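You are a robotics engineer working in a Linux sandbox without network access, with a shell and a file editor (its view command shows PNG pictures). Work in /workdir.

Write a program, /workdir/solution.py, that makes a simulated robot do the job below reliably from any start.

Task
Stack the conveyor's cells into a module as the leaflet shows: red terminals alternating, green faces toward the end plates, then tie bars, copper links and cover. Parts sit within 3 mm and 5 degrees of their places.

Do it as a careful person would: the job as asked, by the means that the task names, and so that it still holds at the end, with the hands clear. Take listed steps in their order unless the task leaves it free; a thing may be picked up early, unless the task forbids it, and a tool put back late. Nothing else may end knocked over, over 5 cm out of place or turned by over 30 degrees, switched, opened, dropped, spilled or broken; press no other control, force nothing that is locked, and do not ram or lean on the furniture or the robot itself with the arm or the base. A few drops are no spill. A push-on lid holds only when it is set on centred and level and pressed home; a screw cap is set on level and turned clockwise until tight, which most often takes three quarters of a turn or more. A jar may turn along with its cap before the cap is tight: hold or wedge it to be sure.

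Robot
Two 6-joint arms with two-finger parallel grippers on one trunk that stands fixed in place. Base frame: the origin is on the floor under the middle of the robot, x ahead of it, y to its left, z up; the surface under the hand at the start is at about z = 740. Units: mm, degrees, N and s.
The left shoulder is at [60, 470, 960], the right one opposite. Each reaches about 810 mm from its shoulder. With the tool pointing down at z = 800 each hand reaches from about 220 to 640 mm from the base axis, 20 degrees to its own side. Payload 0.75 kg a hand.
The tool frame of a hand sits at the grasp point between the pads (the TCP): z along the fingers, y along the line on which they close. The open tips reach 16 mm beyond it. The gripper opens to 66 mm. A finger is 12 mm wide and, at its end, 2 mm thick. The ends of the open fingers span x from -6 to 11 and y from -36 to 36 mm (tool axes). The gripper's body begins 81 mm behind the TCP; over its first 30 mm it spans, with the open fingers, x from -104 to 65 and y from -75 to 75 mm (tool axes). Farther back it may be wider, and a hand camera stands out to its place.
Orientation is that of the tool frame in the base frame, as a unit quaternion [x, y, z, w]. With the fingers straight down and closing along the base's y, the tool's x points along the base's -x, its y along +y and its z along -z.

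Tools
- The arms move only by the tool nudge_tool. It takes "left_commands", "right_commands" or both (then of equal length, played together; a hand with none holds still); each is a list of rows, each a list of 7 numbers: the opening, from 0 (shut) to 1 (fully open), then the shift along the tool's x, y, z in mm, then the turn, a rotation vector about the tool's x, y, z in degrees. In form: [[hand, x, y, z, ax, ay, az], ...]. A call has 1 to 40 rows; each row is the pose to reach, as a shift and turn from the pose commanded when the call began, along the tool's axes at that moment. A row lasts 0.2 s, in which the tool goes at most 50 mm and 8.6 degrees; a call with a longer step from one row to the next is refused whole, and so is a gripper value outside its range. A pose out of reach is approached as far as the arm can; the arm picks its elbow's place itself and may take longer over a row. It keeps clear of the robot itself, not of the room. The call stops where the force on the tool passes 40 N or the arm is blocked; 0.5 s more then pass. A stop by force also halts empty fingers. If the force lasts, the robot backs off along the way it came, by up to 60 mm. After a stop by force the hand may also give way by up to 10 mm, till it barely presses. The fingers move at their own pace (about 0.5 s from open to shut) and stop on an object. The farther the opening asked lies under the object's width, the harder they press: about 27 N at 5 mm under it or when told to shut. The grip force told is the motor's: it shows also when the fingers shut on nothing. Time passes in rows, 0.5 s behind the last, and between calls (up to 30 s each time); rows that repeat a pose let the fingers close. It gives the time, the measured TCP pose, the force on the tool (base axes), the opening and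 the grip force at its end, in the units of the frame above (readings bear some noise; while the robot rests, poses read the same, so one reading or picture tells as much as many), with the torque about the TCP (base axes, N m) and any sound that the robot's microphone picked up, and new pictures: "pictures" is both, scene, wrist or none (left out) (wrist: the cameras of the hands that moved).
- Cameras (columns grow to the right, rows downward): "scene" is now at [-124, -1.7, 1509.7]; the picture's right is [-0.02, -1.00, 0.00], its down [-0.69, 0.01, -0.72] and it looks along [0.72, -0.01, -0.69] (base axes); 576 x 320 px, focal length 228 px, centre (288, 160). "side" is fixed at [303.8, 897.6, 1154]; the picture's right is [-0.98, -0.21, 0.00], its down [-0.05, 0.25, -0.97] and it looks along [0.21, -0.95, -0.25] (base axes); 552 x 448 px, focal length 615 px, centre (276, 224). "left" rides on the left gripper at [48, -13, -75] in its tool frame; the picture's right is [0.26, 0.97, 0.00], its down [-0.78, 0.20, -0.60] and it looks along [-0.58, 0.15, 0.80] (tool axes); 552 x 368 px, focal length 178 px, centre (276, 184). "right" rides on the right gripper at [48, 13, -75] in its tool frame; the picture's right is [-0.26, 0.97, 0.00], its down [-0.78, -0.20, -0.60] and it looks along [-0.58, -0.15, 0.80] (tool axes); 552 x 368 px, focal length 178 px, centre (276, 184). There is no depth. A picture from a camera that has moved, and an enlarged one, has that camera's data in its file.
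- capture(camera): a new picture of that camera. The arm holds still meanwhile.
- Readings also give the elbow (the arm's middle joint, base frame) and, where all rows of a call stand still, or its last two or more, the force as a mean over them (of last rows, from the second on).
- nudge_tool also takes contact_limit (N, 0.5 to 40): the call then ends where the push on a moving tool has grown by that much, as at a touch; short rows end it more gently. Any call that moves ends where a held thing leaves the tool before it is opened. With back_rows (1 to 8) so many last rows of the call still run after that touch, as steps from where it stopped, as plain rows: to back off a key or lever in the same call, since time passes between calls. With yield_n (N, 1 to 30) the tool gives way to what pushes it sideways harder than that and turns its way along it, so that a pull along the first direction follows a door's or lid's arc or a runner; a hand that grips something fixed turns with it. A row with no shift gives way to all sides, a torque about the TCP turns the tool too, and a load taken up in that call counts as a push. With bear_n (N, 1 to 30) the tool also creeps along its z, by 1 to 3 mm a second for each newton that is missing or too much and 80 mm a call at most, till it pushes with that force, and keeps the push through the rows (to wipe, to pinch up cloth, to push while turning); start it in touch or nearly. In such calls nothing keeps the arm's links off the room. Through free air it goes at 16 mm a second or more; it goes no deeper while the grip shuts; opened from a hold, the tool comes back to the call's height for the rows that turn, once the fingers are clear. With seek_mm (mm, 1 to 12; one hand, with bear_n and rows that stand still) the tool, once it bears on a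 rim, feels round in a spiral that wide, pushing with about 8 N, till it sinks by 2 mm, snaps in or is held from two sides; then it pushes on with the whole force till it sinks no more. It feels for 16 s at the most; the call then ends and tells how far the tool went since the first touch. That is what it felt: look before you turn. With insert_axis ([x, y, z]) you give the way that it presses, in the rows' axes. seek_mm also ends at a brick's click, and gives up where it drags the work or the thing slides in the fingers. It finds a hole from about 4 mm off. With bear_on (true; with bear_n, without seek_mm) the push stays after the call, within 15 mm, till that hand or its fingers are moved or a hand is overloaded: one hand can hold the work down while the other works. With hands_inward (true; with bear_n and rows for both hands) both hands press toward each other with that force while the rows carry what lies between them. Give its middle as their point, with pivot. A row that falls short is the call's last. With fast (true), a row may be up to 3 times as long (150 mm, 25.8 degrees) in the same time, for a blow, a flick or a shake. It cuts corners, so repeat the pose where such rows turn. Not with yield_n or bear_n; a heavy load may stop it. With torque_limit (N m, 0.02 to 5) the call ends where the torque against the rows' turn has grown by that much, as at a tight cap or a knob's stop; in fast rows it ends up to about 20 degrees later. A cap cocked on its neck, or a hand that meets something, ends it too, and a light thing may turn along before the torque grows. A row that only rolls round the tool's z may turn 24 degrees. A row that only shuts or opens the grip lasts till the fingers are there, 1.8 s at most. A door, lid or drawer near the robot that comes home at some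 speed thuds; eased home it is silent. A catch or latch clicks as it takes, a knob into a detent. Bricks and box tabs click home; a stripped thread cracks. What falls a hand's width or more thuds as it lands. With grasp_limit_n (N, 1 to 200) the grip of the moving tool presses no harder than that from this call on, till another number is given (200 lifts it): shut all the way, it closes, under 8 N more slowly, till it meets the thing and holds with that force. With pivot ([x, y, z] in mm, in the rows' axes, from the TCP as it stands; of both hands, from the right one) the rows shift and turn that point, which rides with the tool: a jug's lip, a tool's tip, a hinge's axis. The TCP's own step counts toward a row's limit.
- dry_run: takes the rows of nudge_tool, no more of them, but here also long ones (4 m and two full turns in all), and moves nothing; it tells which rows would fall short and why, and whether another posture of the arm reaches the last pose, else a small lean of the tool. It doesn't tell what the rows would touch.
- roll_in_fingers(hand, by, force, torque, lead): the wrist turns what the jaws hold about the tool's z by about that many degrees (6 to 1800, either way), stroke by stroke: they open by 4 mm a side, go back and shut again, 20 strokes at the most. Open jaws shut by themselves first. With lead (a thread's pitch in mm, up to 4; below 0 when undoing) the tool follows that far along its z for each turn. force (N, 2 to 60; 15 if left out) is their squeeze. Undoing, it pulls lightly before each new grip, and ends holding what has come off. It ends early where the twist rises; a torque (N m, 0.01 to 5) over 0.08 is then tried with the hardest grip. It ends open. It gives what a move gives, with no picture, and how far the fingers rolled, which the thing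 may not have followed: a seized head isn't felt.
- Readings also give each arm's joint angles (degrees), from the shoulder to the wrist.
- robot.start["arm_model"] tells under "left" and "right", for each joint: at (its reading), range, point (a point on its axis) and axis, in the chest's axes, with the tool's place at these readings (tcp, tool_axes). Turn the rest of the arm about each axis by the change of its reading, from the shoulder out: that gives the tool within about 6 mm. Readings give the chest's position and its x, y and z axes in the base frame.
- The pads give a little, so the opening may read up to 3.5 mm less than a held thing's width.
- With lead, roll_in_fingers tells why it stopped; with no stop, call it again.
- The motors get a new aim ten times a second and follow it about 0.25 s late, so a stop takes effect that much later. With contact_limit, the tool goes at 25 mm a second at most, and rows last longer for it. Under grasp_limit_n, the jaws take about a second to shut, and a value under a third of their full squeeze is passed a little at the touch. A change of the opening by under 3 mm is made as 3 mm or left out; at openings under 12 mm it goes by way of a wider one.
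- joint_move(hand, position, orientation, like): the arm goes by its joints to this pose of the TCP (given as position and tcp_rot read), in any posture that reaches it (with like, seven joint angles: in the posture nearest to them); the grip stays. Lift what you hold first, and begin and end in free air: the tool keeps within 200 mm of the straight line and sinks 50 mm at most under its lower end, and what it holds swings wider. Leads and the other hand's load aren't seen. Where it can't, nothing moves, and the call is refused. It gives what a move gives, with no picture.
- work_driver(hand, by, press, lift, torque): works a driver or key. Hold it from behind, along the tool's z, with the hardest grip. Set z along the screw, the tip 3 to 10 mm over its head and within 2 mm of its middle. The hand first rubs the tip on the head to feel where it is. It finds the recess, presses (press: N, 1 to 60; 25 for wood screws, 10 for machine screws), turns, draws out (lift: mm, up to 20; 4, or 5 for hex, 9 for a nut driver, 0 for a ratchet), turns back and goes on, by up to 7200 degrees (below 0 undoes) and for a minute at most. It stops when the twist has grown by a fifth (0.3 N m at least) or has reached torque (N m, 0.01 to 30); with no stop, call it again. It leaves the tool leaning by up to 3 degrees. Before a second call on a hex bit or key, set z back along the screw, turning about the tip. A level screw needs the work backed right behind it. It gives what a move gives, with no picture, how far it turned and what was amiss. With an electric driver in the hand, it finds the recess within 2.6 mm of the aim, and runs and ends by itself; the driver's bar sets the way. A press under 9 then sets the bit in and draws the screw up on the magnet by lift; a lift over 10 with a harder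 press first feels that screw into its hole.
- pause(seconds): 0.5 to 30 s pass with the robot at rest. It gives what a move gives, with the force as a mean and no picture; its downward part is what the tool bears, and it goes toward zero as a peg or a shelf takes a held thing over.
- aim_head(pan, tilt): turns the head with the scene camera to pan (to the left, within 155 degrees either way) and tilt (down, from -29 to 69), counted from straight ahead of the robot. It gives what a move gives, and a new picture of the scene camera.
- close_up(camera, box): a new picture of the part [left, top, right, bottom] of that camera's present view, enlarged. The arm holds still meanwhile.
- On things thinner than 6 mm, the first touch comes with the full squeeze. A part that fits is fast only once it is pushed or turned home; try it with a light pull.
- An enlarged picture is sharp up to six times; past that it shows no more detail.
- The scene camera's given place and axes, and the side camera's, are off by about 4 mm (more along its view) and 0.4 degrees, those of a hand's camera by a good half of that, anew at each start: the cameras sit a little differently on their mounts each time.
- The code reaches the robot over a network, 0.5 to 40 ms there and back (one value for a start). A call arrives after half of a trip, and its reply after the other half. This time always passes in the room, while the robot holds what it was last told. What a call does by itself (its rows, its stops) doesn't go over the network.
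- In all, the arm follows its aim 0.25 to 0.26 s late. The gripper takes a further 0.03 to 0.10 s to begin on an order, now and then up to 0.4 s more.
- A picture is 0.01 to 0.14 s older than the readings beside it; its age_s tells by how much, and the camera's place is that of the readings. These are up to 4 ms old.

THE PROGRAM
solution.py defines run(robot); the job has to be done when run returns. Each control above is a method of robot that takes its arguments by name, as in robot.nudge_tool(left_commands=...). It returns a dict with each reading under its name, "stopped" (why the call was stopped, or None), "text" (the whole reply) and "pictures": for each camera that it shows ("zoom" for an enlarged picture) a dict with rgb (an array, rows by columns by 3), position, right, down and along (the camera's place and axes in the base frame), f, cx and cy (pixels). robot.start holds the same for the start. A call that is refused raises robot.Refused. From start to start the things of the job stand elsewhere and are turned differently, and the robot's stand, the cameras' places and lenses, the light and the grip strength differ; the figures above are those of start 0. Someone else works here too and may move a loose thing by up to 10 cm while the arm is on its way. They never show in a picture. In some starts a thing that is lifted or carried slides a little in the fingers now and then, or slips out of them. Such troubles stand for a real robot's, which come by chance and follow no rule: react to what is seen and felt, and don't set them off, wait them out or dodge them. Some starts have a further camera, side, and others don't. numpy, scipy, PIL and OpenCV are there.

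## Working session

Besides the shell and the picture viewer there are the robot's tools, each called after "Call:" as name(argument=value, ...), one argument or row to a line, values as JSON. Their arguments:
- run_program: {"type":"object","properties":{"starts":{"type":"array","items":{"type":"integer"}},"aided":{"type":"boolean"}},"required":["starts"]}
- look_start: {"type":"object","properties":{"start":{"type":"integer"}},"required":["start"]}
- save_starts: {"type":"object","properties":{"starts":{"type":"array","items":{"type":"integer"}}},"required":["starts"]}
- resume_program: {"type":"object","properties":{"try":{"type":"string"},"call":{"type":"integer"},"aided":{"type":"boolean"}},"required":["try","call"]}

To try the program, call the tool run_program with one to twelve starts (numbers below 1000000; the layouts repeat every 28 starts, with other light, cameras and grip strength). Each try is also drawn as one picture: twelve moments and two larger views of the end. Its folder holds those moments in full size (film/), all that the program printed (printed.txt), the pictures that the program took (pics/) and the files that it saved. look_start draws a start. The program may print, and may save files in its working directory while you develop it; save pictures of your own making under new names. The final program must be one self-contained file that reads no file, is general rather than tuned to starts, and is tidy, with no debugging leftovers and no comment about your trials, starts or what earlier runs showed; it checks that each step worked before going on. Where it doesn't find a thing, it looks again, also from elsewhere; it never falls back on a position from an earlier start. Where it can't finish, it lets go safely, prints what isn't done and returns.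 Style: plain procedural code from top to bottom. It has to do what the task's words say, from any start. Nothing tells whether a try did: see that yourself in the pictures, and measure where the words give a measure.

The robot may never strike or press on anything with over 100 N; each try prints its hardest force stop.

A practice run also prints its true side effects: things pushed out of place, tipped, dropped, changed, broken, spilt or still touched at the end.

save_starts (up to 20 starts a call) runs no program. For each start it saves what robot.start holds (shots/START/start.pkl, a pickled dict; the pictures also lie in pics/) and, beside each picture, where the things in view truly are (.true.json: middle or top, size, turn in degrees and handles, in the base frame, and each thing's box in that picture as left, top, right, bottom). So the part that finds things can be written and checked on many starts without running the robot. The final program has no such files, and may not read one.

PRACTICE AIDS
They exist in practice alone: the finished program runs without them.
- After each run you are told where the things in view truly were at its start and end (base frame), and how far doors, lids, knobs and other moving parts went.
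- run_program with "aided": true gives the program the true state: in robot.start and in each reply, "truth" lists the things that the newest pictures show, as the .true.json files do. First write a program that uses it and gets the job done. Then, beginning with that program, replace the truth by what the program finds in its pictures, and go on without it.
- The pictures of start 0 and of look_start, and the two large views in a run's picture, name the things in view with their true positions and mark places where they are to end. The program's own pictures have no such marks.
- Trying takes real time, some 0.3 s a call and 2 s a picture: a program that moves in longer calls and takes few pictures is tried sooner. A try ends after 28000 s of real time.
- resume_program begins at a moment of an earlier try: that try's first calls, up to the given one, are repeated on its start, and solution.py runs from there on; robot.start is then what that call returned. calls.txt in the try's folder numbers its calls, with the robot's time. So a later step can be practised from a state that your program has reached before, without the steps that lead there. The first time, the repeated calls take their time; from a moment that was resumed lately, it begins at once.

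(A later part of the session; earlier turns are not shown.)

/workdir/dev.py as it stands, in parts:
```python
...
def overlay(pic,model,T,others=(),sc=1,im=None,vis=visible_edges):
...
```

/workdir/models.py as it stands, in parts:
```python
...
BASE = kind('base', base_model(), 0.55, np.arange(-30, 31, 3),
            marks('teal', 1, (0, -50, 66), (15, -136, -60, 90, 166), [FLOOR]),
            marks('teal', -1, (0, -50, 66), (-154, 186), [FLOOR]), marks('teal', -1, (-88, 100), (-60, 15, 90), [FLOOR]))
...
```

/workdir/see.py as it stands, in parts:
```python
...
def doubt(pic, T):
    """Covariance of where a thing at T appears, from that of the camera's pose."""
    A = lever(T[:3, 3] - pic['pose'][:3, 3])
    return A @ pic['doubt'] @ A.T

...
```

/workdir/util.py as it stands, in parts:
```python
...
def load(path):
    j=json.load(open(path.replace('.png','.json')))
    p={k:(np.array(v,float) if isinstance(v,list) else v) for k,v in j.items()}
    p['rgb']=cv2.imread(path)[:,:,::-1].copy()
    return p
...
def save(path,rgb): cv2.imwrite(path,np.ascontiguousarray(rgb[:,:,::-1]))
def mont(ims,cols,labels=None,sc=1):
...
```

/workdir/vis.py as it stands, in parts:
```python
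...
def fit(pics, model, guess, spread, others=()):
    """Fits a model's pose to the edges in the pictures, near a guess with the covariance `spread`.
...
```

```bash
cd /workdir
cat > tmp/t2.py <<'E'
import sys; sys.path.insert(0,'.')
from dev import *
from move import *
log,pics,things,err=pickle.load(open('runs/016_start0/log.pkl','rb'))
B=things[0][1]; ims=[]
def sm(p): p['smooth']=cv2.GaussianBlur(p['rgb'].astype(np.float32),(0,0),.8); return p
P=[sm(p) for t,h,p in pics if t=='cal']
for i in (5,10):
    p=P[i]; T,sh,I=fit([p],BASE,B,doubt(p,B)); im=p['rgb'].copy(); im[p['mask']]//=2; im[p['mask']]+=60
    ims.append(overlay(p,BASE,T,im=cv2.resize(im,None,fx=2,fy=2,interpolation=cv2.INTER_CUBIC),sc=2)[:560]); print(p['f'])
save('tmp/f.png',mont(ims,1))
E
python3 tmp/t2.py; cat g_base.py
```

```text
248.1
314.9
from dev import *
TEAL=(-1,1,0.6); GREEN=(-1,0.3,-0.7); DARK=(-1,-1,-1); RED=(1,-0.6,-0.2)
def build(sx,y0,y1,h0,fx,f0,f1,h1,rin,rout,hr,py,pw,sw,cin,cout,bout,hp,pitch,mz0,mz1,mw):
    B=[((-sx,y0,0),(sx,y1,h0)),((-fx,f0,h0),(fx,f1,h1))]
    E=[box(*B[0],ANY,8,1,0.3,True),box(*B[1],TEAL,5,0,1,True)]
    for s in(-1,1):
        sp=lambda a,b:(min(s*a,s*b),max(s*a,s*b))
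        for ya,yb in((-py+pw,py-pw),(py+pw,f1)):
            x=sp(rin,rout); B.append(((x[0],ya,h0),(x[1],yb,hr))); E.append(box(*B[-1],GREEN,5,1,1,True))
        for y in(-py,py):
            for x,ya,yb in((sp(cin,cout),y-pw,y-sw),(sp(cin,cout),y+sw,y+pw),(sp(cout,bout),y-pw,y+pw)):
                B.append(((x[0],ya,h0),(x[1],yb,hp))); E.append(box(*B[-1],DARK,3,1.5))
    for i in range(8):
        y=(i-3.5)*pitch
        E.append(patch([(-rout,y-mw,mz0),(-rout,y+mw,mz0),(-rout,y+mw,mz1),(-rout,y-mw,mz1)],-X,RED if i%2==0 else (0.3,-1,-0.1),3))
    return np.vstack(E),np.array(B)
par={'sx': 100.7, 'y0': -149.8, 'y1': 178.7, 'h0': 12.9, 'fx': 73.8, 'f0': -145.3, 'f1': 174.2, 'h1': 22.5, 'rin': 75.0, 'rout': 81.8, 'hr': 35.6, 'py': 117.2, 'pw': 13.1, 'sw': 4.1, 'cin': 75.7, 'cout': 88.0, 'bout': 95.4, 'hp': 62.7, 'pitch': 26.9, 'mz0': 16.9, 'mz1': 31.2, 'mw': 8.4}
if __name__=='__main__':
    L=pickle.load(open('runs/008_start0/log.pkl','rb'))
    T0=pose((458.8,-187.5,740)); views=[]
    import time
    for g in groups(L,'base'):
        for p in g: p['mask']=darkmask(p)
        c=camcov(g[0],T0); t=time.time()
        T,sh,_=fit(g[:1],build(**par),T0,c); T,sh2,_=fit(g,build(**par),T,c/100)
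        print(sh,sh2,difference(T,T0),time.time()-t); views.append([g,T,T0,c])
    for f in ['runs/003_start0/pics/007_zoom.png','runs/005_start0/pics/006_zoom.png']:
        g=[as_picture(load(f))]; c=camcov(g[0],T0,3,.3); T,sh,_=fit(g,build(**par),T0,c); print(sh,difference(T,T0)); views.append([g,T,T0,c])
    par=refine(build,par,views,iters=8)
    save('tmp/m.png',mont([overlay(v[0][-1],build(**par),v[1]) for v in views[1:10]],3))
```

View /workdir/tmp/f.png

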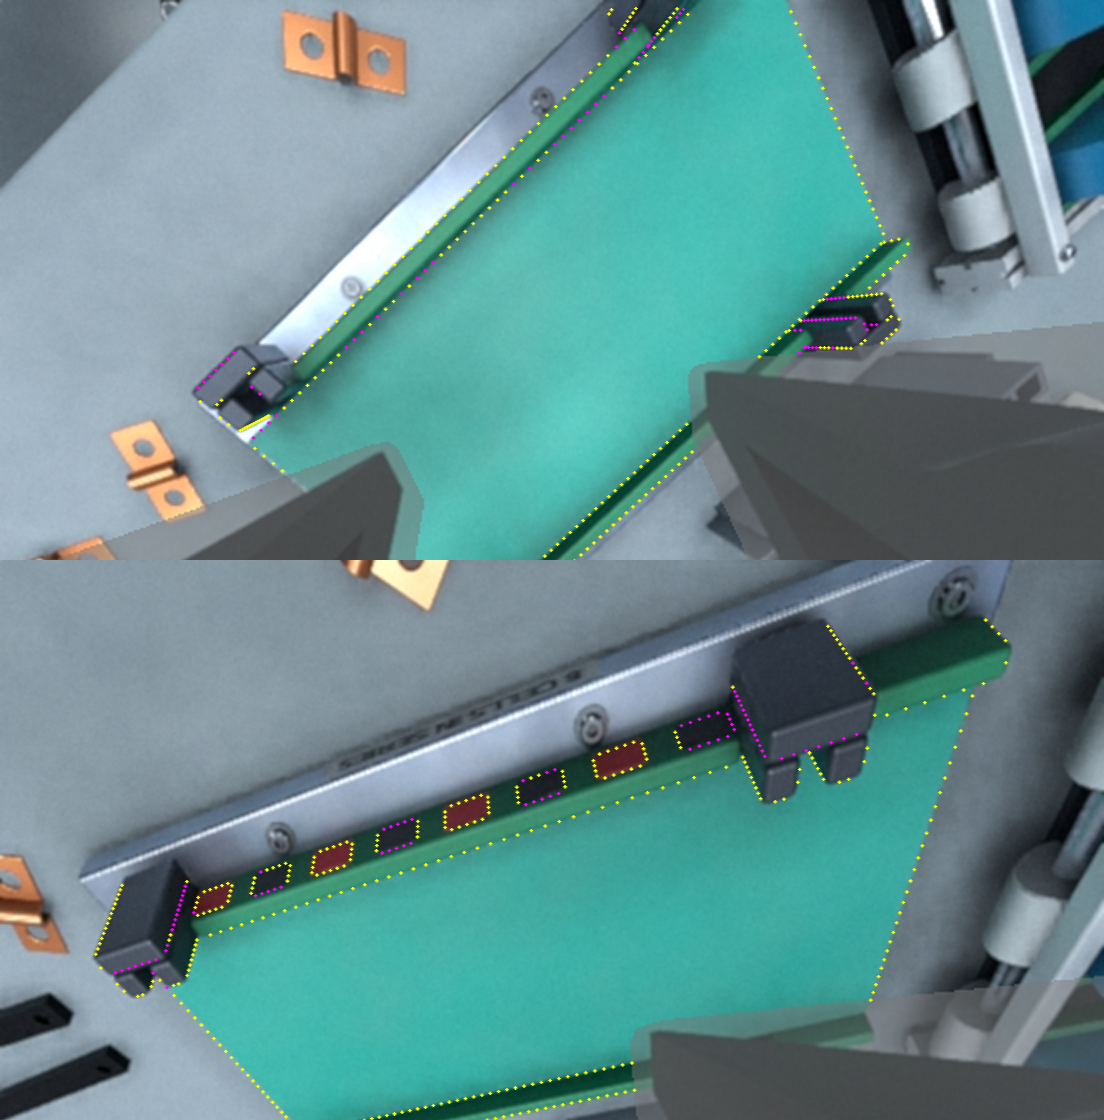

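```bash
cd /workdir && ls && cat build.py && cat vis.py
```

```text
arm.py
ba0.py
build.py
cal1.py
cal2.py
dev.py
exp_a.py
g2.py
g_base.py
g_parts.py
kin.py
models.py
mont.py
move.py
pics
plot.py
runs
see.py
shots
solution.py
start0
tmp
util.py
vis.py
import sys,re
out=[]
for f in sys.argv[1:]:
    out.append(''.join(l for l in open(f) if not re.match(r'from (vis|arm|models|body|see|move|task) import',l)))
open('solution.py','w').write('\n'.join(out))
from itertools import product
from types import SimpleNamespace

import cv2
import numpy as np
from scipy.optimize import least_squares
from scipy.spatial.transform import Rotation

X, Y, Z = np.eye(3)

def turn(vector):
    """Rotation matrix of a rotation vector in degrees."""
    return Rotation.from_rotvec(np.asarray(vector, float), degrees=True).as_matrix()

def rotvec(matrix):
    return Rotation.from_matrix(matrix).as_rotvec(degrees=True)

def pose(position=(0, 0, 0), rotation=np.eye(3)):
    T = np.eye(4)
    T[:3, :3], T[:3, 3] = rotation, position
    return T

def inv(T):
    return pose(-T[:3, :3].T @ T[:3, 3], T[:3, :3].T)

def apply(T, points):
    return np.asarray(points, float) @ T[:3, :3].T + T[:3, 3]

def moved(T, step):
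    """T shifted by step[:3] and turned about its own origin by step[3:], both in base axes."""
    return pose(T[:3, 3] + step[:3], turn(step[3:]) @ T[:3, :3])

def difference(A, B):
    """The step that moves B to A."""
    return np.r_[A[:3, 3] - B[:3, 3], rotvec(A[:3, :3] @ B[:3, :3].T)]

def lever(arm):
    """Maps a step about one point to the same step about the point that lies `arm` from it."""
    A = np.eye(6)
    A[:3, 3:] = np.cross(np.eye(3), arm).T * np.pi / 180
    return A

def unit(v):
    v = np.asarray(v, float)
    return v / np.maximum(np.linalg.norm(v, axis=-1, keepdims=True), 1e-9)

def project(pic, points):
    local = apply(inv(pic['pose']), points)
    return pic['centre'] + pic['f'] * local[..., :2] / np.maximum(local[..., 2:], 1e-3)

def rays(pic, pixels):
    flat = (np.asarray(pixels, float) - pic['centre']) / pic['f']
    return np.concatenate([flat, np.ones(flat.shape[:-1] + (1,))], -1) @ pic['pose'][:3, :3].T

def on_level(pic, pixels, z):
    d, eye = rays(pic, pixels), pic['pose'][:3, 3]
    return eye + d * ((z - eye[2]) / d[..., 2:])

def as_picture(p):
    axes = np.stack([p['right'], p['down'], p['along']], 1)
    u, _, v = np.linalg.svd(axes)
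    return {'rgb': p['rgb'], 'f': p['f'], 'centre': np.array([p['cx'], p['cy']]) - 0.5, 'pose': pose(p['position'], u @ v),
            'smooth': cv2.GaussianBlur(p['rgb'].astype(np.float32), (0, 0), 0.8)}

# Edge samples are rows of: point, tangent, outward direction, the normals of the two faces, colour step, weight.
ANY = (0, 0, 0)

def line(a, b, out, normal1, normal2, colour, spacing, weight=1.0, margin=1.0):
    a, b = np.array(a, float), np.array(b, float)
    length = np.linalg.norm(b - a)
    count = max(int(round((length - 2 * margin) / spacing)), 1)
    at = margin + (np.arange(count) + 0.5) / count * (length - 2 * margin)
    rest = np.r_[unit(b - a), unit(out), normal1, normal2, unit(colour), weight]
    return np.c_[a + at[:, None] * unit(b - a), np.tile(rest, (count, 1))]

def box(lo, hi, colour, spacing, bevel=0.0, weight=1.0, foot=False):
    """The edges of a box; those round its foot only if asked for."""
    ends, rows = np.array([lo, hi], float), []
    for k in range(3):
        i, j = (k + 1) % 3, (k + 2) % 3
        for si in (0, 1):
            for sj in (0, 1):
                n1, n2 = np.eye(3)[i] * (2 * si - 1), np.eye(3)[j] * (2 * sj - 1)
                if foot or min(n1[2], n2[2]) >= 0:
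                    a = np.zeros(3)
                    a[i], a[j], a[k] = ends[si, i], ends[sj, j], ends[0, k]
                    a -= 0.3 * bevel * (n1 + n2)
                    rows.append(line(a, a + np.eye(3)[k] * (ends[1, k] - ends[0, k]), n1 + n2, n1, n2, colour, spacing, weight, 1 + bevel))
    return np.vstack(rows)

def patch(corners, normal, colour, spacing, weight=1.0):
    """The outline of a flat convex patch of colour."""
    corners, rows = np.array(corners, float), []
    for a, b in zip(corners, np.roll(corners, -1, 0)):
        out = np.cross(b - a, normal)
        rows.append(line(a, b, out * np.sign(out @ (a - corners.mean(0))), normal, normal, colour, spacing, weight))
    return np.vstack(rows)

def rectangle(x0, x1, y0, y1, z, colour, spacing, weight=1.0):
    return patch([(x0, y0, z), (x1, y0, z), (x1, y1, z), (x0, y1, z)], Z, colour, spacing, weight)

def ring(centre, radius, colour, count=16, weight=1.0, normal=Z, across=X):
    a = np.arange(count)[:, None] * 2 * np.pi / count
    out = np.cos(a) * across + np.sin(a) * np.cross(normal, across)
    return np.c_[centre + radius * out, np.cross(normal, out), out, np.tile(np.r_[normal, normal, unit(colour), weight], (count, 1))]

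def hole(centre, radius, depth, colour, count=16, weight=1.0):
    """The outline of what is seen through an upright hole: parts of its upper and lower rims."""
    rows = []
    for z, up in ((0, Z), (-depth, -Z)):
        rim = ring(np.array(centre, float) + z * Z, radius, colour, count, weight)
        rim[:, 6:9] *= -1
        rim[:, 9:12], rim[:, 12:15] = up, rim[:, 6:9]
        rows.append(rim)
    return np.vstack(rows)

def rod(base, radius, height, colour, spacing, axis=Z, across=X, weight=1.0, sides=24):
    """The flanks of a round rod."""
    rows, step = [], 2 * np.pi / sides
    radial = lambda a: np.cos(a) * across + np.sin(a) * np.cross(axis, across)
    for a in np.arange(sides) * step:
        start = np.array(base, float) + radius * radial(a)
        rows.append(line(start, start + height * axis, radial(a), radial(a - step / 2), radial(a + step / 2), colour, spacing, weight))
    return np.vstack(rows)

def placed(edges, T):
    out = edges.copy()
    out[:, :15] = (edges[:, :15].reshape(-1, 3) @ T[:3, :3].T).reshape(-1, 15)
    out[:, :3] += T[:3, 3]
    return out

def hidden(eye, points, solids):
    """Which points lie behind one of the solids, each a pose with an array of boxes."""
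    blocked = np.zeros(len(points), bool)
    for T, boxes in solids:
        start = apply(inv(T), eye)
        way = apply(inv(T), points) - start
        way[np.abs(way) < 1e-9] = 1e-9
        t = (np.asarray(boxes, float)[None] - start) / way[:, None, None]
        enter, leave = t.min(2).max(2), t.max(2).min(2)
        blocked |= ((enter < leave) & (enter < 1) & (leave > 0)).any(1)
    return blocked

def visible_edges(pic, edges, T, solids):
    """Picks the edge samples in view; gives their rows, pixels, outward normals and sensitivity to a step of T."""
    e, eye = placed(edges, T), pic['pose'][:3, 3]
    view = unit(eye - e[:, :3])
    face1, face2 = (view * e[:, 9:12]).sum(1), (view * e[:, 12:15]).sum(1)
    flat = (e[:, 9:12] * e[:, 12:15]).sum(1) > 0.999
    keep = np.where(flat, face1 > 0.2, face1 * face2 < 0) & (np.abs((view * e[:, 3:6]).sum(1)) < 0.96)
    uv, size = project(pic, e[:, :3]), np.array(pic['rgb'].shape[1::-1])
    keep &= (uv > 3).all(1) & (uv < size - 4).all(1) & (-view @ pic['pose'][:3, 2] > 0.1)
    index = np.flatnonzero(keep)
    if 'mask' in pic:
        index = index[~pic['mask'][uv[index, 1].astype(int), uv[index, 0].astype(int)]]
    index = index[~hidden(eye, e[index, :3] + 0.9 * e[index, 6:9] + 0.6 * view[index], solids)]
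    e, uv = e[index], uv[index]
    along = unit(project(pic, e[:, :3] + 0.1 * e[:, 3:6]) - uv)
    normal = along[:, ::-1] * [1, -1]
    normal *= np.sign((normal * (project(pic, e[:, :3] + 0.1 * e[:, 6:9]) - uv)).sum(1))[:, None]
    local = apply(inv(pic['pose']), e[:, :3])
    slope = np.c_[normal, -(normal * local[:, :2]).sum(1) / local[:, 2]] * (pic['f'] / local[:, 2:]) @ pic['pose'][:3, :3].T
    return index, uv, normal, np.c_[slope, np.cross(e[:, :3] - T[:3, 3], slope) * np.pi / 180]

def edge_strength(pic, uv, normal, colour, reach):
    """How well the colour step of each sample shows at each pixel of its normal, from 0 to 1."""
    offsets = np.arange(-reach - 1, reach + 2)[None, :, None]
    def profile(side):
        at = (uv[:, None] + offsets * normal[:, None] + side * (normal[:, ::-1] * [1, -1])[:, None]).astype(np.float32)
        return cv2.remap(pic['smooth'], at[..., 0], at[..., 1], cv2.INTER_LINEAR, borderMode=cv2.BORDER_REPLICATE)
    left, right = profile(-1), profile(1)
    both = left + right
    step, cross = (both[:, :-2] - both[:, 2:]) / 4, (left - right)[:, 1:-1] / 2
    signed = colour.any(1)[:, None]
    value = np.where(signed, np.einsum('nsc,nc->ns', step, colour), np.linalg.norm(step, axis=2))
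    value = np.maximum(value - 0.4 * np.where(signed, np.abs(np.einsum('nsc,nc->ns', cross, colour)), np.linalg.norm(cross, axis=2)), 0)
    return value / (value + 6)

def find_edges(pics, edges, T, solids, reach):
    found = []
    for pic in pics:
        index, uv, normal, J = visible_edges(pic, edges, T, solids)
        if len(index):
            found.append((J, edges[index, 18], edge_strength(pic, uv, normal, edges[index, 15:18], reach)))
    return [np.concatenate(column) for column in zip(*found)] if found else None

def peaks(strength):
    """Strength at the local maxima, 0 elsewhere, and their places to a fraction of a pixel."""
    a, b, c = strength[:, :-2], strength[:, 1:-1], strength[:, 2:]
    top = (b > a) & (b >= c) & (b > 0.2)
    place = np.arange(b.shape[1]) - b.shape[1] // 2 + np.where(top, 0.5 * (a - c) / np.minimum(a - 2 * b + c, -1e-6), 0)
    return np.where(top, b, 0), place

def settle(J, weight, height, place, step, pull, precision, widths):
    """Robust least squares of a step against the nearest strong edges. Gives step, score and information."""
    rows = np.arange(len(J))
    for width in widths:
        miss = place - (J @ step)[:, None]
        merit = height ** 2 * np.exp(-0.5 * (miss / width) ** 2)
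        best = merit.argmax(1)
        w = weight * merit[rows, best] / max(width, 1.0) ** 2
        information = (J.T * w) @ J
        step = np.linalg.solve(information + precision, (J.T * w) @ place[rows, best] + precision @ pull)
    near = np.exp(-0.5 * (miss[rows, best] / 1.5) ** 2)
    return step, (weight * height[rows, best] * near).sum(), information, (weight * near * (height[rows, best] > 0)).sum() / weight.sum()

def fit(pics, model, guess, spread, others=()):
    """Fits a model's pose to the edges in the pictures, near a guess with the covariance `spread`.
    Gives the pose, the share of its edges that were found, and the information that the pictures held."""
    edges, boxes = model.edges, model.boxes
    precision, T = np.linalg.inv(spread), guess
    root = np.linalg.cholesky(spread)
    draws = np.random.default_rng(0).normal(size=(1500, 6)) @ root.T
    for scale in (1.0, 0.3, 0, 0):
        solids = [(T, boxes), *others]
        found = find_edges(pics, edges, T, solids, 6)
        if found is None:
            return guess, 0.0, np.zeros((6, 6))
        J, weight, strength = found
        pull, starts, blur = difference(guess, T), [np.zeros(6)], 1.5
        sway = scale * np.median(np.linalg.norm(J @ root, axis=1))
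        if sway > 1.2:
            reach = int(min(3.5 * sway + 6, 120))
            J, weight, strength = find_edges(pics, edges, T, solids, reach)
            blur = max(1.5, sway / 4)
            some = np.arange(0, len(J), len(J) // 400 + 1)
            wide = cv2.dilate(strength[some], np.ones((1, 2 * int(blur / 2) + 1)))
            wide = cv2.GaussianBlur(wide, (0, 1), blur)
            at = np.clip(np.rint(J[some] @ (scale * draws.T)).astype(int) + reach, 0, 2 * reach)
            score = weight[some] @ np.take_along_axis(wide, at, 1)
            starts += list(scale * draws[np.argsort(-score)[:6]])
        height, place = peaks(strength)
        widths = np.r_[np.geomspace(1.5 * blur, 1.2, 6), 1.0, 1.0]
        results = [settle(J, weight, height, place, s, pull, precision, widths) for s in starts]
        step, _, information, share = max(results, key=lambda r: r[1] - 0.5 * (r[0] - pull) @ precision @ (r[0] - pull))
        T = moved(T, step)
    return T, share, information

def spread(shift, tilt, yaw=None):
    return np.diag(np.r_[np.broadcast_to(shift, 3), tilt, tilt, tilt if yaw is None else yaw] ** 2.0)
```

```bash
cd /workdir && cat models.py arm.py see.py
```

```text
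from vis import *
DARK, LIGHT, RED, BLUE = (-1, -1, -1), (1, 1, 1), (1, -0.7, -0.7), (-1, -0.1, 0.6)
TEAL, GREEN, COPPER, ORANGE = (-1, 1, 0.6), (-1, 0.3, -0.7), (1, 0, -1), (1, -0.1, -1)
COLOURS = ['red', 'copper', 'teal', 'dark', 'grey', 'olive']
TABLE, FLOOR, PITCH, PLATE_Y = 740.0, 22.0, 26.9, 117.0

def span(sign, a, b):
    return min(sign * a, sign * b), max(sign * a, sign * b)

def base_model():
    """The fixture; its origin lies on the table under the middle of the module."""
    boxes = [((-101.3, -149.5, 0), (101.3, 178.6, 12)), ((-74, -144.3, 12), (74, 174.5, FLOOR))]
    edges = [box(*boxes[1], TEAL, 5, foot=True)]
    for s in (-1, 1):
        x0, x1 = span(s, 75, 83.2)
        for y0, y1 in ((-PLATE_Y + 13.5, PLATE_Y - 13.5), (PLATE_Y + 13.5, 174.5)):
            boxes.append(((x0, y0, 12), (x1, y1, 34.2)))
            edges.append(box(*boxes[-1], GREEN, 5, 1))
        for y in (-PLATE_Y, PLATE_Y):
            for (x0, x1), y0, y1 in ((span(s, 76.2, 88.4), -13.5, -3.7), (span(s, 76.2, 88.4), 3.7, 13.5), (span(s, 88.4, 96.4), -13.5, 13.5)):
                boxes.append(((x0, y + y0, 12), (x1, y + y1, 61.3)))
                edges.append(box(*boxes[-1], DARK, 3, 1.5))
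    for k in range(8):
        y = (k - 3.5) * 26.82
        corners = [(-83.3, y + dy, z) for dy, z in ((-8.1, 16.8), (8.1, 16.8), (8.1, 31.7), (-8.1, 31.7))]
        edges.append(patch(corners, -X, (0.3, -1, -0.1) if k % 2 else (1, -0.6, -0.2), 3, 0.6 if k % 2 else 1))
    return np.vstack(edges), np.array(boxes)

def cell_model():
    """Origin under the middle, x toward the red terminal."""
    boxes = [((-74, -13, 0), (74, 13, 91.2))]
    edges = [box(*boxes[0], BLUE, 5, 1.2, foot=True),
             rectangle(14.4, 32.2, -8.7, 8.7, 91.2, (1, 1, 0.3), 2.5), rectangle(-11.7, 11.7, -7, 7, 91.2, (-1, 0, 0.5), 2.5)]
    for s in (-1, 1):
        x0, x1 = span(s, 39.6, 72.5)
        boxes += [((x0, -12.1, 91.2), (x1, 12.1, 93.5)), ((56 * s - 9.2, -8.7, 93.5), (56 * s + 9.2, 8.7, 95.5)),
                  ((56 * s - 2.9, -2.9, 95.5), (56 * s + 2.9, 2.9, 103.5))]
        edges += [box(*boxes[-3], RED if s > 0 else DARK, 2.5, 0.5, foot=True),
                  box(*boxes[-2], (-0.2, 1, 1) if s > 0 else LIGHT, 2.5, 0.3, foot=True)]
    return np.vstack(edges), np.array(boxes)

def plate_model():
    """Origin under the middle, x along it."""
    boxes = [((-74, -9, 0), (74, 9, 92)), ((74, -3, 0), (86, 3, 60)), ((-86, -3, 0), (-74, 3, 60)), ((-11.3, -3.9, 92), (11.3, 3.9, 124))]
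    edges = [box(*boxes[0], ANY, 5, 0.3, 0.7, True), box(*boxes[1], ANY, 4, 1, 0.7, True), box(*boxes[2], ANY, 4, 1, 0.7, True), box(*boxes[3], ANY, 2.5, 2, 0.7)]
    for s in (-1, 1):
        boxes.append(((26 * s - 2.6, -2.6, 92), (26 * s + 2.6, 2.6, 108)))
        edges += [rod((26 * s, 0, 92), 2.9, 14, ANY, 3, weight=0.5), ring(np.array((0, 3.9 * s, 112)), 3.15, DARK, 12, normal=s * Y),
                  rectangle(37 * s, 53 * s, -6, 6, 92, DARK, 2), rectangle(56 * s, 70 * s, -6, 6, 92, DARK, 2),
                  line((-74, 9 * s, 92), (74, 9 * s, 92), s * Y, Z, Z, ANY, 5, 0.7)]
    return np.vstack(edges), np.array(boxes)

def bar_model():
    boxes = [((-128, -7.8, 0), (128, 7.8, 10))]
    edges = [box(*boxes[0], DARK, 3, foot=True)] + [ring(np.array((s * 117.2, 0, 10)), 4, ANY, weight=0.5) for s in (-1, 1)]
    return np.vstack(edges), np.array(boxes)

def link_model():
    sheet = box((-24.5, -10, 0), (24.5, 10, 1.6), COPPER, 1.5, 0.3, foot=True)
    edges = [sheet[np.abs(sheet[:, 0]) > 5]]
    for s in (-1, 1):
        arch = ring(np.array((0, 10 * s, 5.4)), 5, COPPER, 24, normal=s * Y)
        arch = arch[arch[:, 2] > 5.5]
        arch[:, 12:15], arch[:, 6:9] = arch[:, 6:9], unit(arch[:, 6:9] + s * Y)
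        edges += [hole((13.45 * s, 0, 1.6), 4.5, 1.6, COPPER, 24), arch]
    return np.vstack(edges), np.array([((-4.8, -10, 0), (4.8, 10, 8)), ((-3, -10, 0), (3, 10, 10))])

def cover_model():
    boxes = [((-40.4, -9.2, 23.6), (40.4, 9.2, 42))]
    edges = [box(*boxes[0], ORANGE, 3, 2, foot=True), box((-133.9, -76.2, 22.5), (133.9, 76.2, 23.6), ORANGE, 5, foot=True),
             rectangle(-130.3, 130.3, -72.6, 72.6, 23.6, (-1, 0.1, 1), 5)]
    for s in (-1, 1):
        for u in (-1, 1):
            (x0, x1), (y0, y1) = span(s, 110.9, 124.5), span(u, 40.4, 76.3)
            boxes.append(((x0, y0, 0), (x1, y1, 21)))
            edges.append(box(*boxes[-1], ORANGE, 3, 0.5, 0.7, True))
    return np.vstack(edges), np.array(boxes)

def marks(colour, weight, xs, ys, zs):
    """Points of a part that show a colour, or with a negative weight must not show it."""
    points = list(product(xs, ys, zs))
    return [(*point, COLOURS.index(colour), weight / len(points)) for point in points]

def kind(name, model, share, yaws, *groups):
    """A kind of part. A true fit finds at least `share` of its edges; a search starts from the first of its marks."""
    return SimpleNamespace(name=name, edges=model[0], boxes=model[1], share=share, yaws=yaws, marks=np.vstack(groups))

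BASE = kind('base', base_model(), 0.55, np.arange(-30, 31, 3),
            marks('teal', 1, (0, -50, 66), (15, -136, -60, 90, 166), [FLOOR]),
            marks('teal', -1, (0, -50, 66), (-154, 186), [FLOOR]), marks('teal', -1, (-88, 100), (-60, 15, 90), [FLOOR]))
CELL = kind('cell', cell_model(), 0.45, np.arange(0, 360, 5),
            marks('red', 0.5, (69, 43), (0, -9, 9), [93.5]), marks('dark', 0.5, (-69, -43), (0, -9, 9), [93.5]),
            marks('dark', -1, (-30, -15, 0), (-6, 6), [91.2]), marks('red', -1, (30, 0, -30), [0], [91.2]))
PLATE = kind('end plate', plate_model(), 0.65, np.arange(0, 360, 4),
             marks('dark', 0.5, (63, 45, -45, -63), [0], [92]), marks('grey', 0.5, (-64, -32, 0, 32, 64), [0], (15, 45, 75)),
             marks('dark', -1, (-15, 15), [0], (80, 92)), marks('grey', -0.3, (-84, 84), [0], (80, 100)))
BAR = kind('tie bar', bar_model(), 0.8, np.arange(0, 180, 2.5),
           marks('dark', 1, (0, -122, -90, -60, -30, 30, 60, 90, 122), [0], [7]),
           marks('dark', -1, (-100, -50, 0, 50, 100), (-17, 17), [5]), marks('dark', -1, (-138, 138), [0], [5]))
LINK = kind('copper link', link_model(), 0.6, np.arange(0, 180, 10),
            marks('copper', 0.2, (0, -6, 6), (0, -6, 6), [3]), marks('copper', 0.8, (-21, -11, 11, 21), (-7, 7), [1.6]),
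            marks('copper', -1, (-19, 19), (-16, 16), [1.6]), marks('copper', -1, (-31, 31), (-5, 5), [1.6]))
COVER = kind('cover', cover_model(), 0.6, np.arange(0, 180, 4),
             marks('copper', 0.6, (0, -34, -17, 17, 34), [0], [36]), marks('copper', 0.4, (-118, 118), (-58, 58), [12]),
             marks('copper', -1, (-56, 56), [0], [30]), marks('copper', -1, (-25, 25), (-35, 35), [24]))
from vis import *
SIDE = {'left': -1, 'right': 1}
LINKS = np.array([(0, 0, 0), (60, 0, 300), (0, 0, 300), (0, 0, 0), (0, 0, 0), (0, 0, 200)], float)
DOWN = turn(180 * Y)

def shoulder(hand):
    return np.array([60, -470 * SIDE[hand], 960.0])

def chain(hand, q):
    """Tool pose at the joint angles q, and its change for a degree of each joint."""
    p, M, points, axes = shoulder(hand), np.eye(3), [], []
    for axis, angle, link in zip((SIDE[hand] * Z, Y, Y, SIDE[hand] * Z, Y, SIDE[hand] * Z), q, LINKS):
        points.append(p)
        axes.append(M @ axis)
        M = M @ turn(axis * angle)
        p = p + M @ link
    return pose(p, M), np.r_[np.radians(np.cross(axes, p - np.array(points))).T, np.array(axes).T]

def joints(hand, T):
    """Joint angles for a tool pose, with the elbow up."""
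    w = T[:3, 3] - 200 * T[:3, 2] - shoulder(hand)
    upper, slant = np.hypot(60, 300), np.arctan2(60, 300)
    bend = np.arccos(np.clip((w @ w - upper ** 2 - 300 ** 2) / (600 * upper), -1, 1))
    swing = np.arctan2(w[1], w[0])
    lift = np.arctan2(np.hypot(w[0], w[1]), w[2]) - np.arctan2(300 * np.sin(bend), upper + 300 * np.cos(bend))
    N = (turn(np.degrees(swing) * Z) @ turn(np.degrees(lift + bend) * Y)).T @ T[:3, :3]
    wrist = np.arctan2(N[1, 2], N[0, 2]), np.arccos(np.clip(N[2, 2], -1, 1)), np.arctan2(N[2, 1], -N[2, 0])
    return np.degrees([swing, lift - slant, bend + slant, *wrist]) * [SIDE[hand], 1, 1, SIDE[hand], 1, SIDE[hand]]

def strain(hand, T):
    """Below 0 if the arm reaches the tool pose with room to spare; else by about how many mm it fails."""
    q, distance = joints(hand, T), np.linalg.norm(T[:3, 3] - 200 * T[:3, 2] - shoulder(hand))
    return max(distance - 592, 220 - distance, *(4 * np.r_[np.abs(q[[0, 3, 5]]) - 166, q[1] - 65, 14 - q[4], q[4] - 120]))

def finger(side, gap):
    """Corners of a finger's cross-sections in the tool frame, from the tip up."""
    return np.array([[(u * width, side * (gap / 2 + y), 16 - up) for u in (-1, 1) for y in (inner, outer)]
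                     for up, width, inner, outer in ((0, 6.4, 0, 2.4), (30, 17, 2, 16.5), (52, 25, 4, 24.5), (68, 30, 5, 27), (78, 21, 6, 27))])
from models import *

def colour_maps(pic):
    """How well each pixel shows each of COLOURS, with the table taken as white."""
    if 'maps' not in pic:
        some = pic['smooth'][::4, ::4].reshape(-1, 3)
        some = some[(np.ptp(some, axis=1) < 0.3 * some.max(1)) & (some.max(1) > 60)]
        white = np.median(some[some.sum(1) >= np.median(some.sum(1))], 0) if len(some) > 50 else np.full(3, 180.0)
        r, g, b = np.moveaxis(pic['smooth'] / white, 2, 0)
        top = np.maximum.reduce([r, g, b]) + 0.05

        def above(value, level, soft=0.1):
            return np.clip((value - level) / soft + 0.5, 0, 1)
        warm, pale = (g - b) / top, 1 - above((top - 0.05 - np.minimum.reduce([r, g, b])) / top, 0.3)
        pic['maps'] = np.stack([above((r - g) / top, 0.3) * (1 - above(warm, 0.12)),
                                above((r - b) / top, 0.24) * above(warm, 0.06, 0.06) * above((r - g) / top, 0.08),
                                above((g - r) / top, 0.3) * above(b / g.clip(0.1), 0.75) * above(warm, -0.03),
                                1 - above(top, 0.36, 0.12), above(top, 0.33) * (1 - above(top, 0.72, 0.2)) * pale,
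                                above(warm, 0.08) * above(r / g.clip(0.1), 0.65)], 2)
        if 'mask' in pic:
            pic['maps'][pic['mask']] = 0
    return pic['maps']

def colour_at(pics, points, colour):
    """The strength of a colour at points in space, by the picture that shows it best."""
    best = 0
    for pic in pics:
        maps, uv = colour_maps(pic), np.rint(project(pic, points)).astype(int)
        inside = ((uv >= 0) & (uv < maps.shape[1::-1])).all(-1)
        best = np.maximum(best, inside * maps[uv[..., 1] * inside, uv[..., 0] * inside, colour])
    return best

def doubt(pic, T):
    """Covariance of where a thing at T appears, from that of the camera's pose."""
    A = lever(T[:3, 3] - pic['pose'][:3, 3])
    return A @ pic['doubt'] @ A.T

def candidates(pics, kind, level, area, count, others):
    """Upright poses on a level, within an area (lowest and highest corner), at which the kind's marks show best."""
    anchor, seeds = kind.marks[0, :3], []
    for pic in pics:
        rows, columns = np.nonzero(colour_maps(pic)[..., int(kind.marks[0, 3])] > 0.5)
        pixels = np.c_[columns, rows]
        seeds.append(on_level(pic, pixels[rays(pic, pixels)[:, 2] < -0.2], level + anchor[2]))
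    seeds = np.vstack(seeds)
    seeds = seeds[((seeds[:, :2] > area[0]) & (seeds[:, :2] < area[1])).all(1)]
    seeds = seeds[np.unique(np.rint(seeds[:, :2] / 4) @ [1, 1000], return_index=True)[1]]
    seeds = seeds[~hidden(pics[0]['pose'][:3, 3], seeds, [(T, boxes + [[-2], [2]]) for T, boxes in others])]
    found = []
    for yaw in kind.yaws:
        R = turn(yaw * Z)
        score = colour_at(pics, seeds[:, None] + (kind.marks[:, :3] - anchor) @ R.T, kind.marks[:, 3].astype(int)) @ kind.marks[:, 4]
        found.append(np.c_[score, seeds - R @ anchor, np.full(len(seeds), yaw)][score > 0.35])
    found, best = np.vstack(found), []
    while len(found) and len(best) < count:
        top = found[found[:, 0].argmax()]
        best.append((top[0], pose(top[1:4], turn(top[4] * Z))))
        found = found[(np.linalg.norm(found[:, 1:3] - top[1:3], axis=1) > 14) | (np.abs(np.sin(np.radians(found[:, 4] - top[4]))) > 0.4)]
    return best

def solids(things):
    return [(thing.pose, thing.kind.boxes) for thing in things]

def same(kind, A, B):
    """Whether two poses of a kind overlap too much to be two things."""
    return (np.abs(apply(inv(A), B[:3, 3])[:2]) < np.maximum(kind.edges[:, :2].max(0) * [1.2, 1.5], 14)).all()

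def detect(pics, kind, level, area, count, known=()):
    """Up to `count` new things of a kind that the pictures show, the surest first."""
    results, others = [], solids(known)
    for score, guess in candidates(pics, kind, level, area, 2 * count + 4, others):
        if any(thing.kind is kind and same(kind, thing.pose, guess) for thing in known):
            continue
        T, share, information = fit(pics, kind, guess, doubt(pics[0], guess) + spread((4, 4, 0.5), 0.1, 1.5 * (kind.yaws[1] - kind.yaws[0]) ** 0.7), others)
        if share > kind.share:
            results.append(SimpleNamespace(kind=kind, pose=T, information=information, merit=score * share, score=score, share=share))
    things = []
    for thing in sorted(results, key=lambda thing: -thing.merit):
        if thing.merit > 0.25 and not any(same(kind, other.pose, thing.pose) for other in things):
            things.append(thing)
    return things[:count]
```

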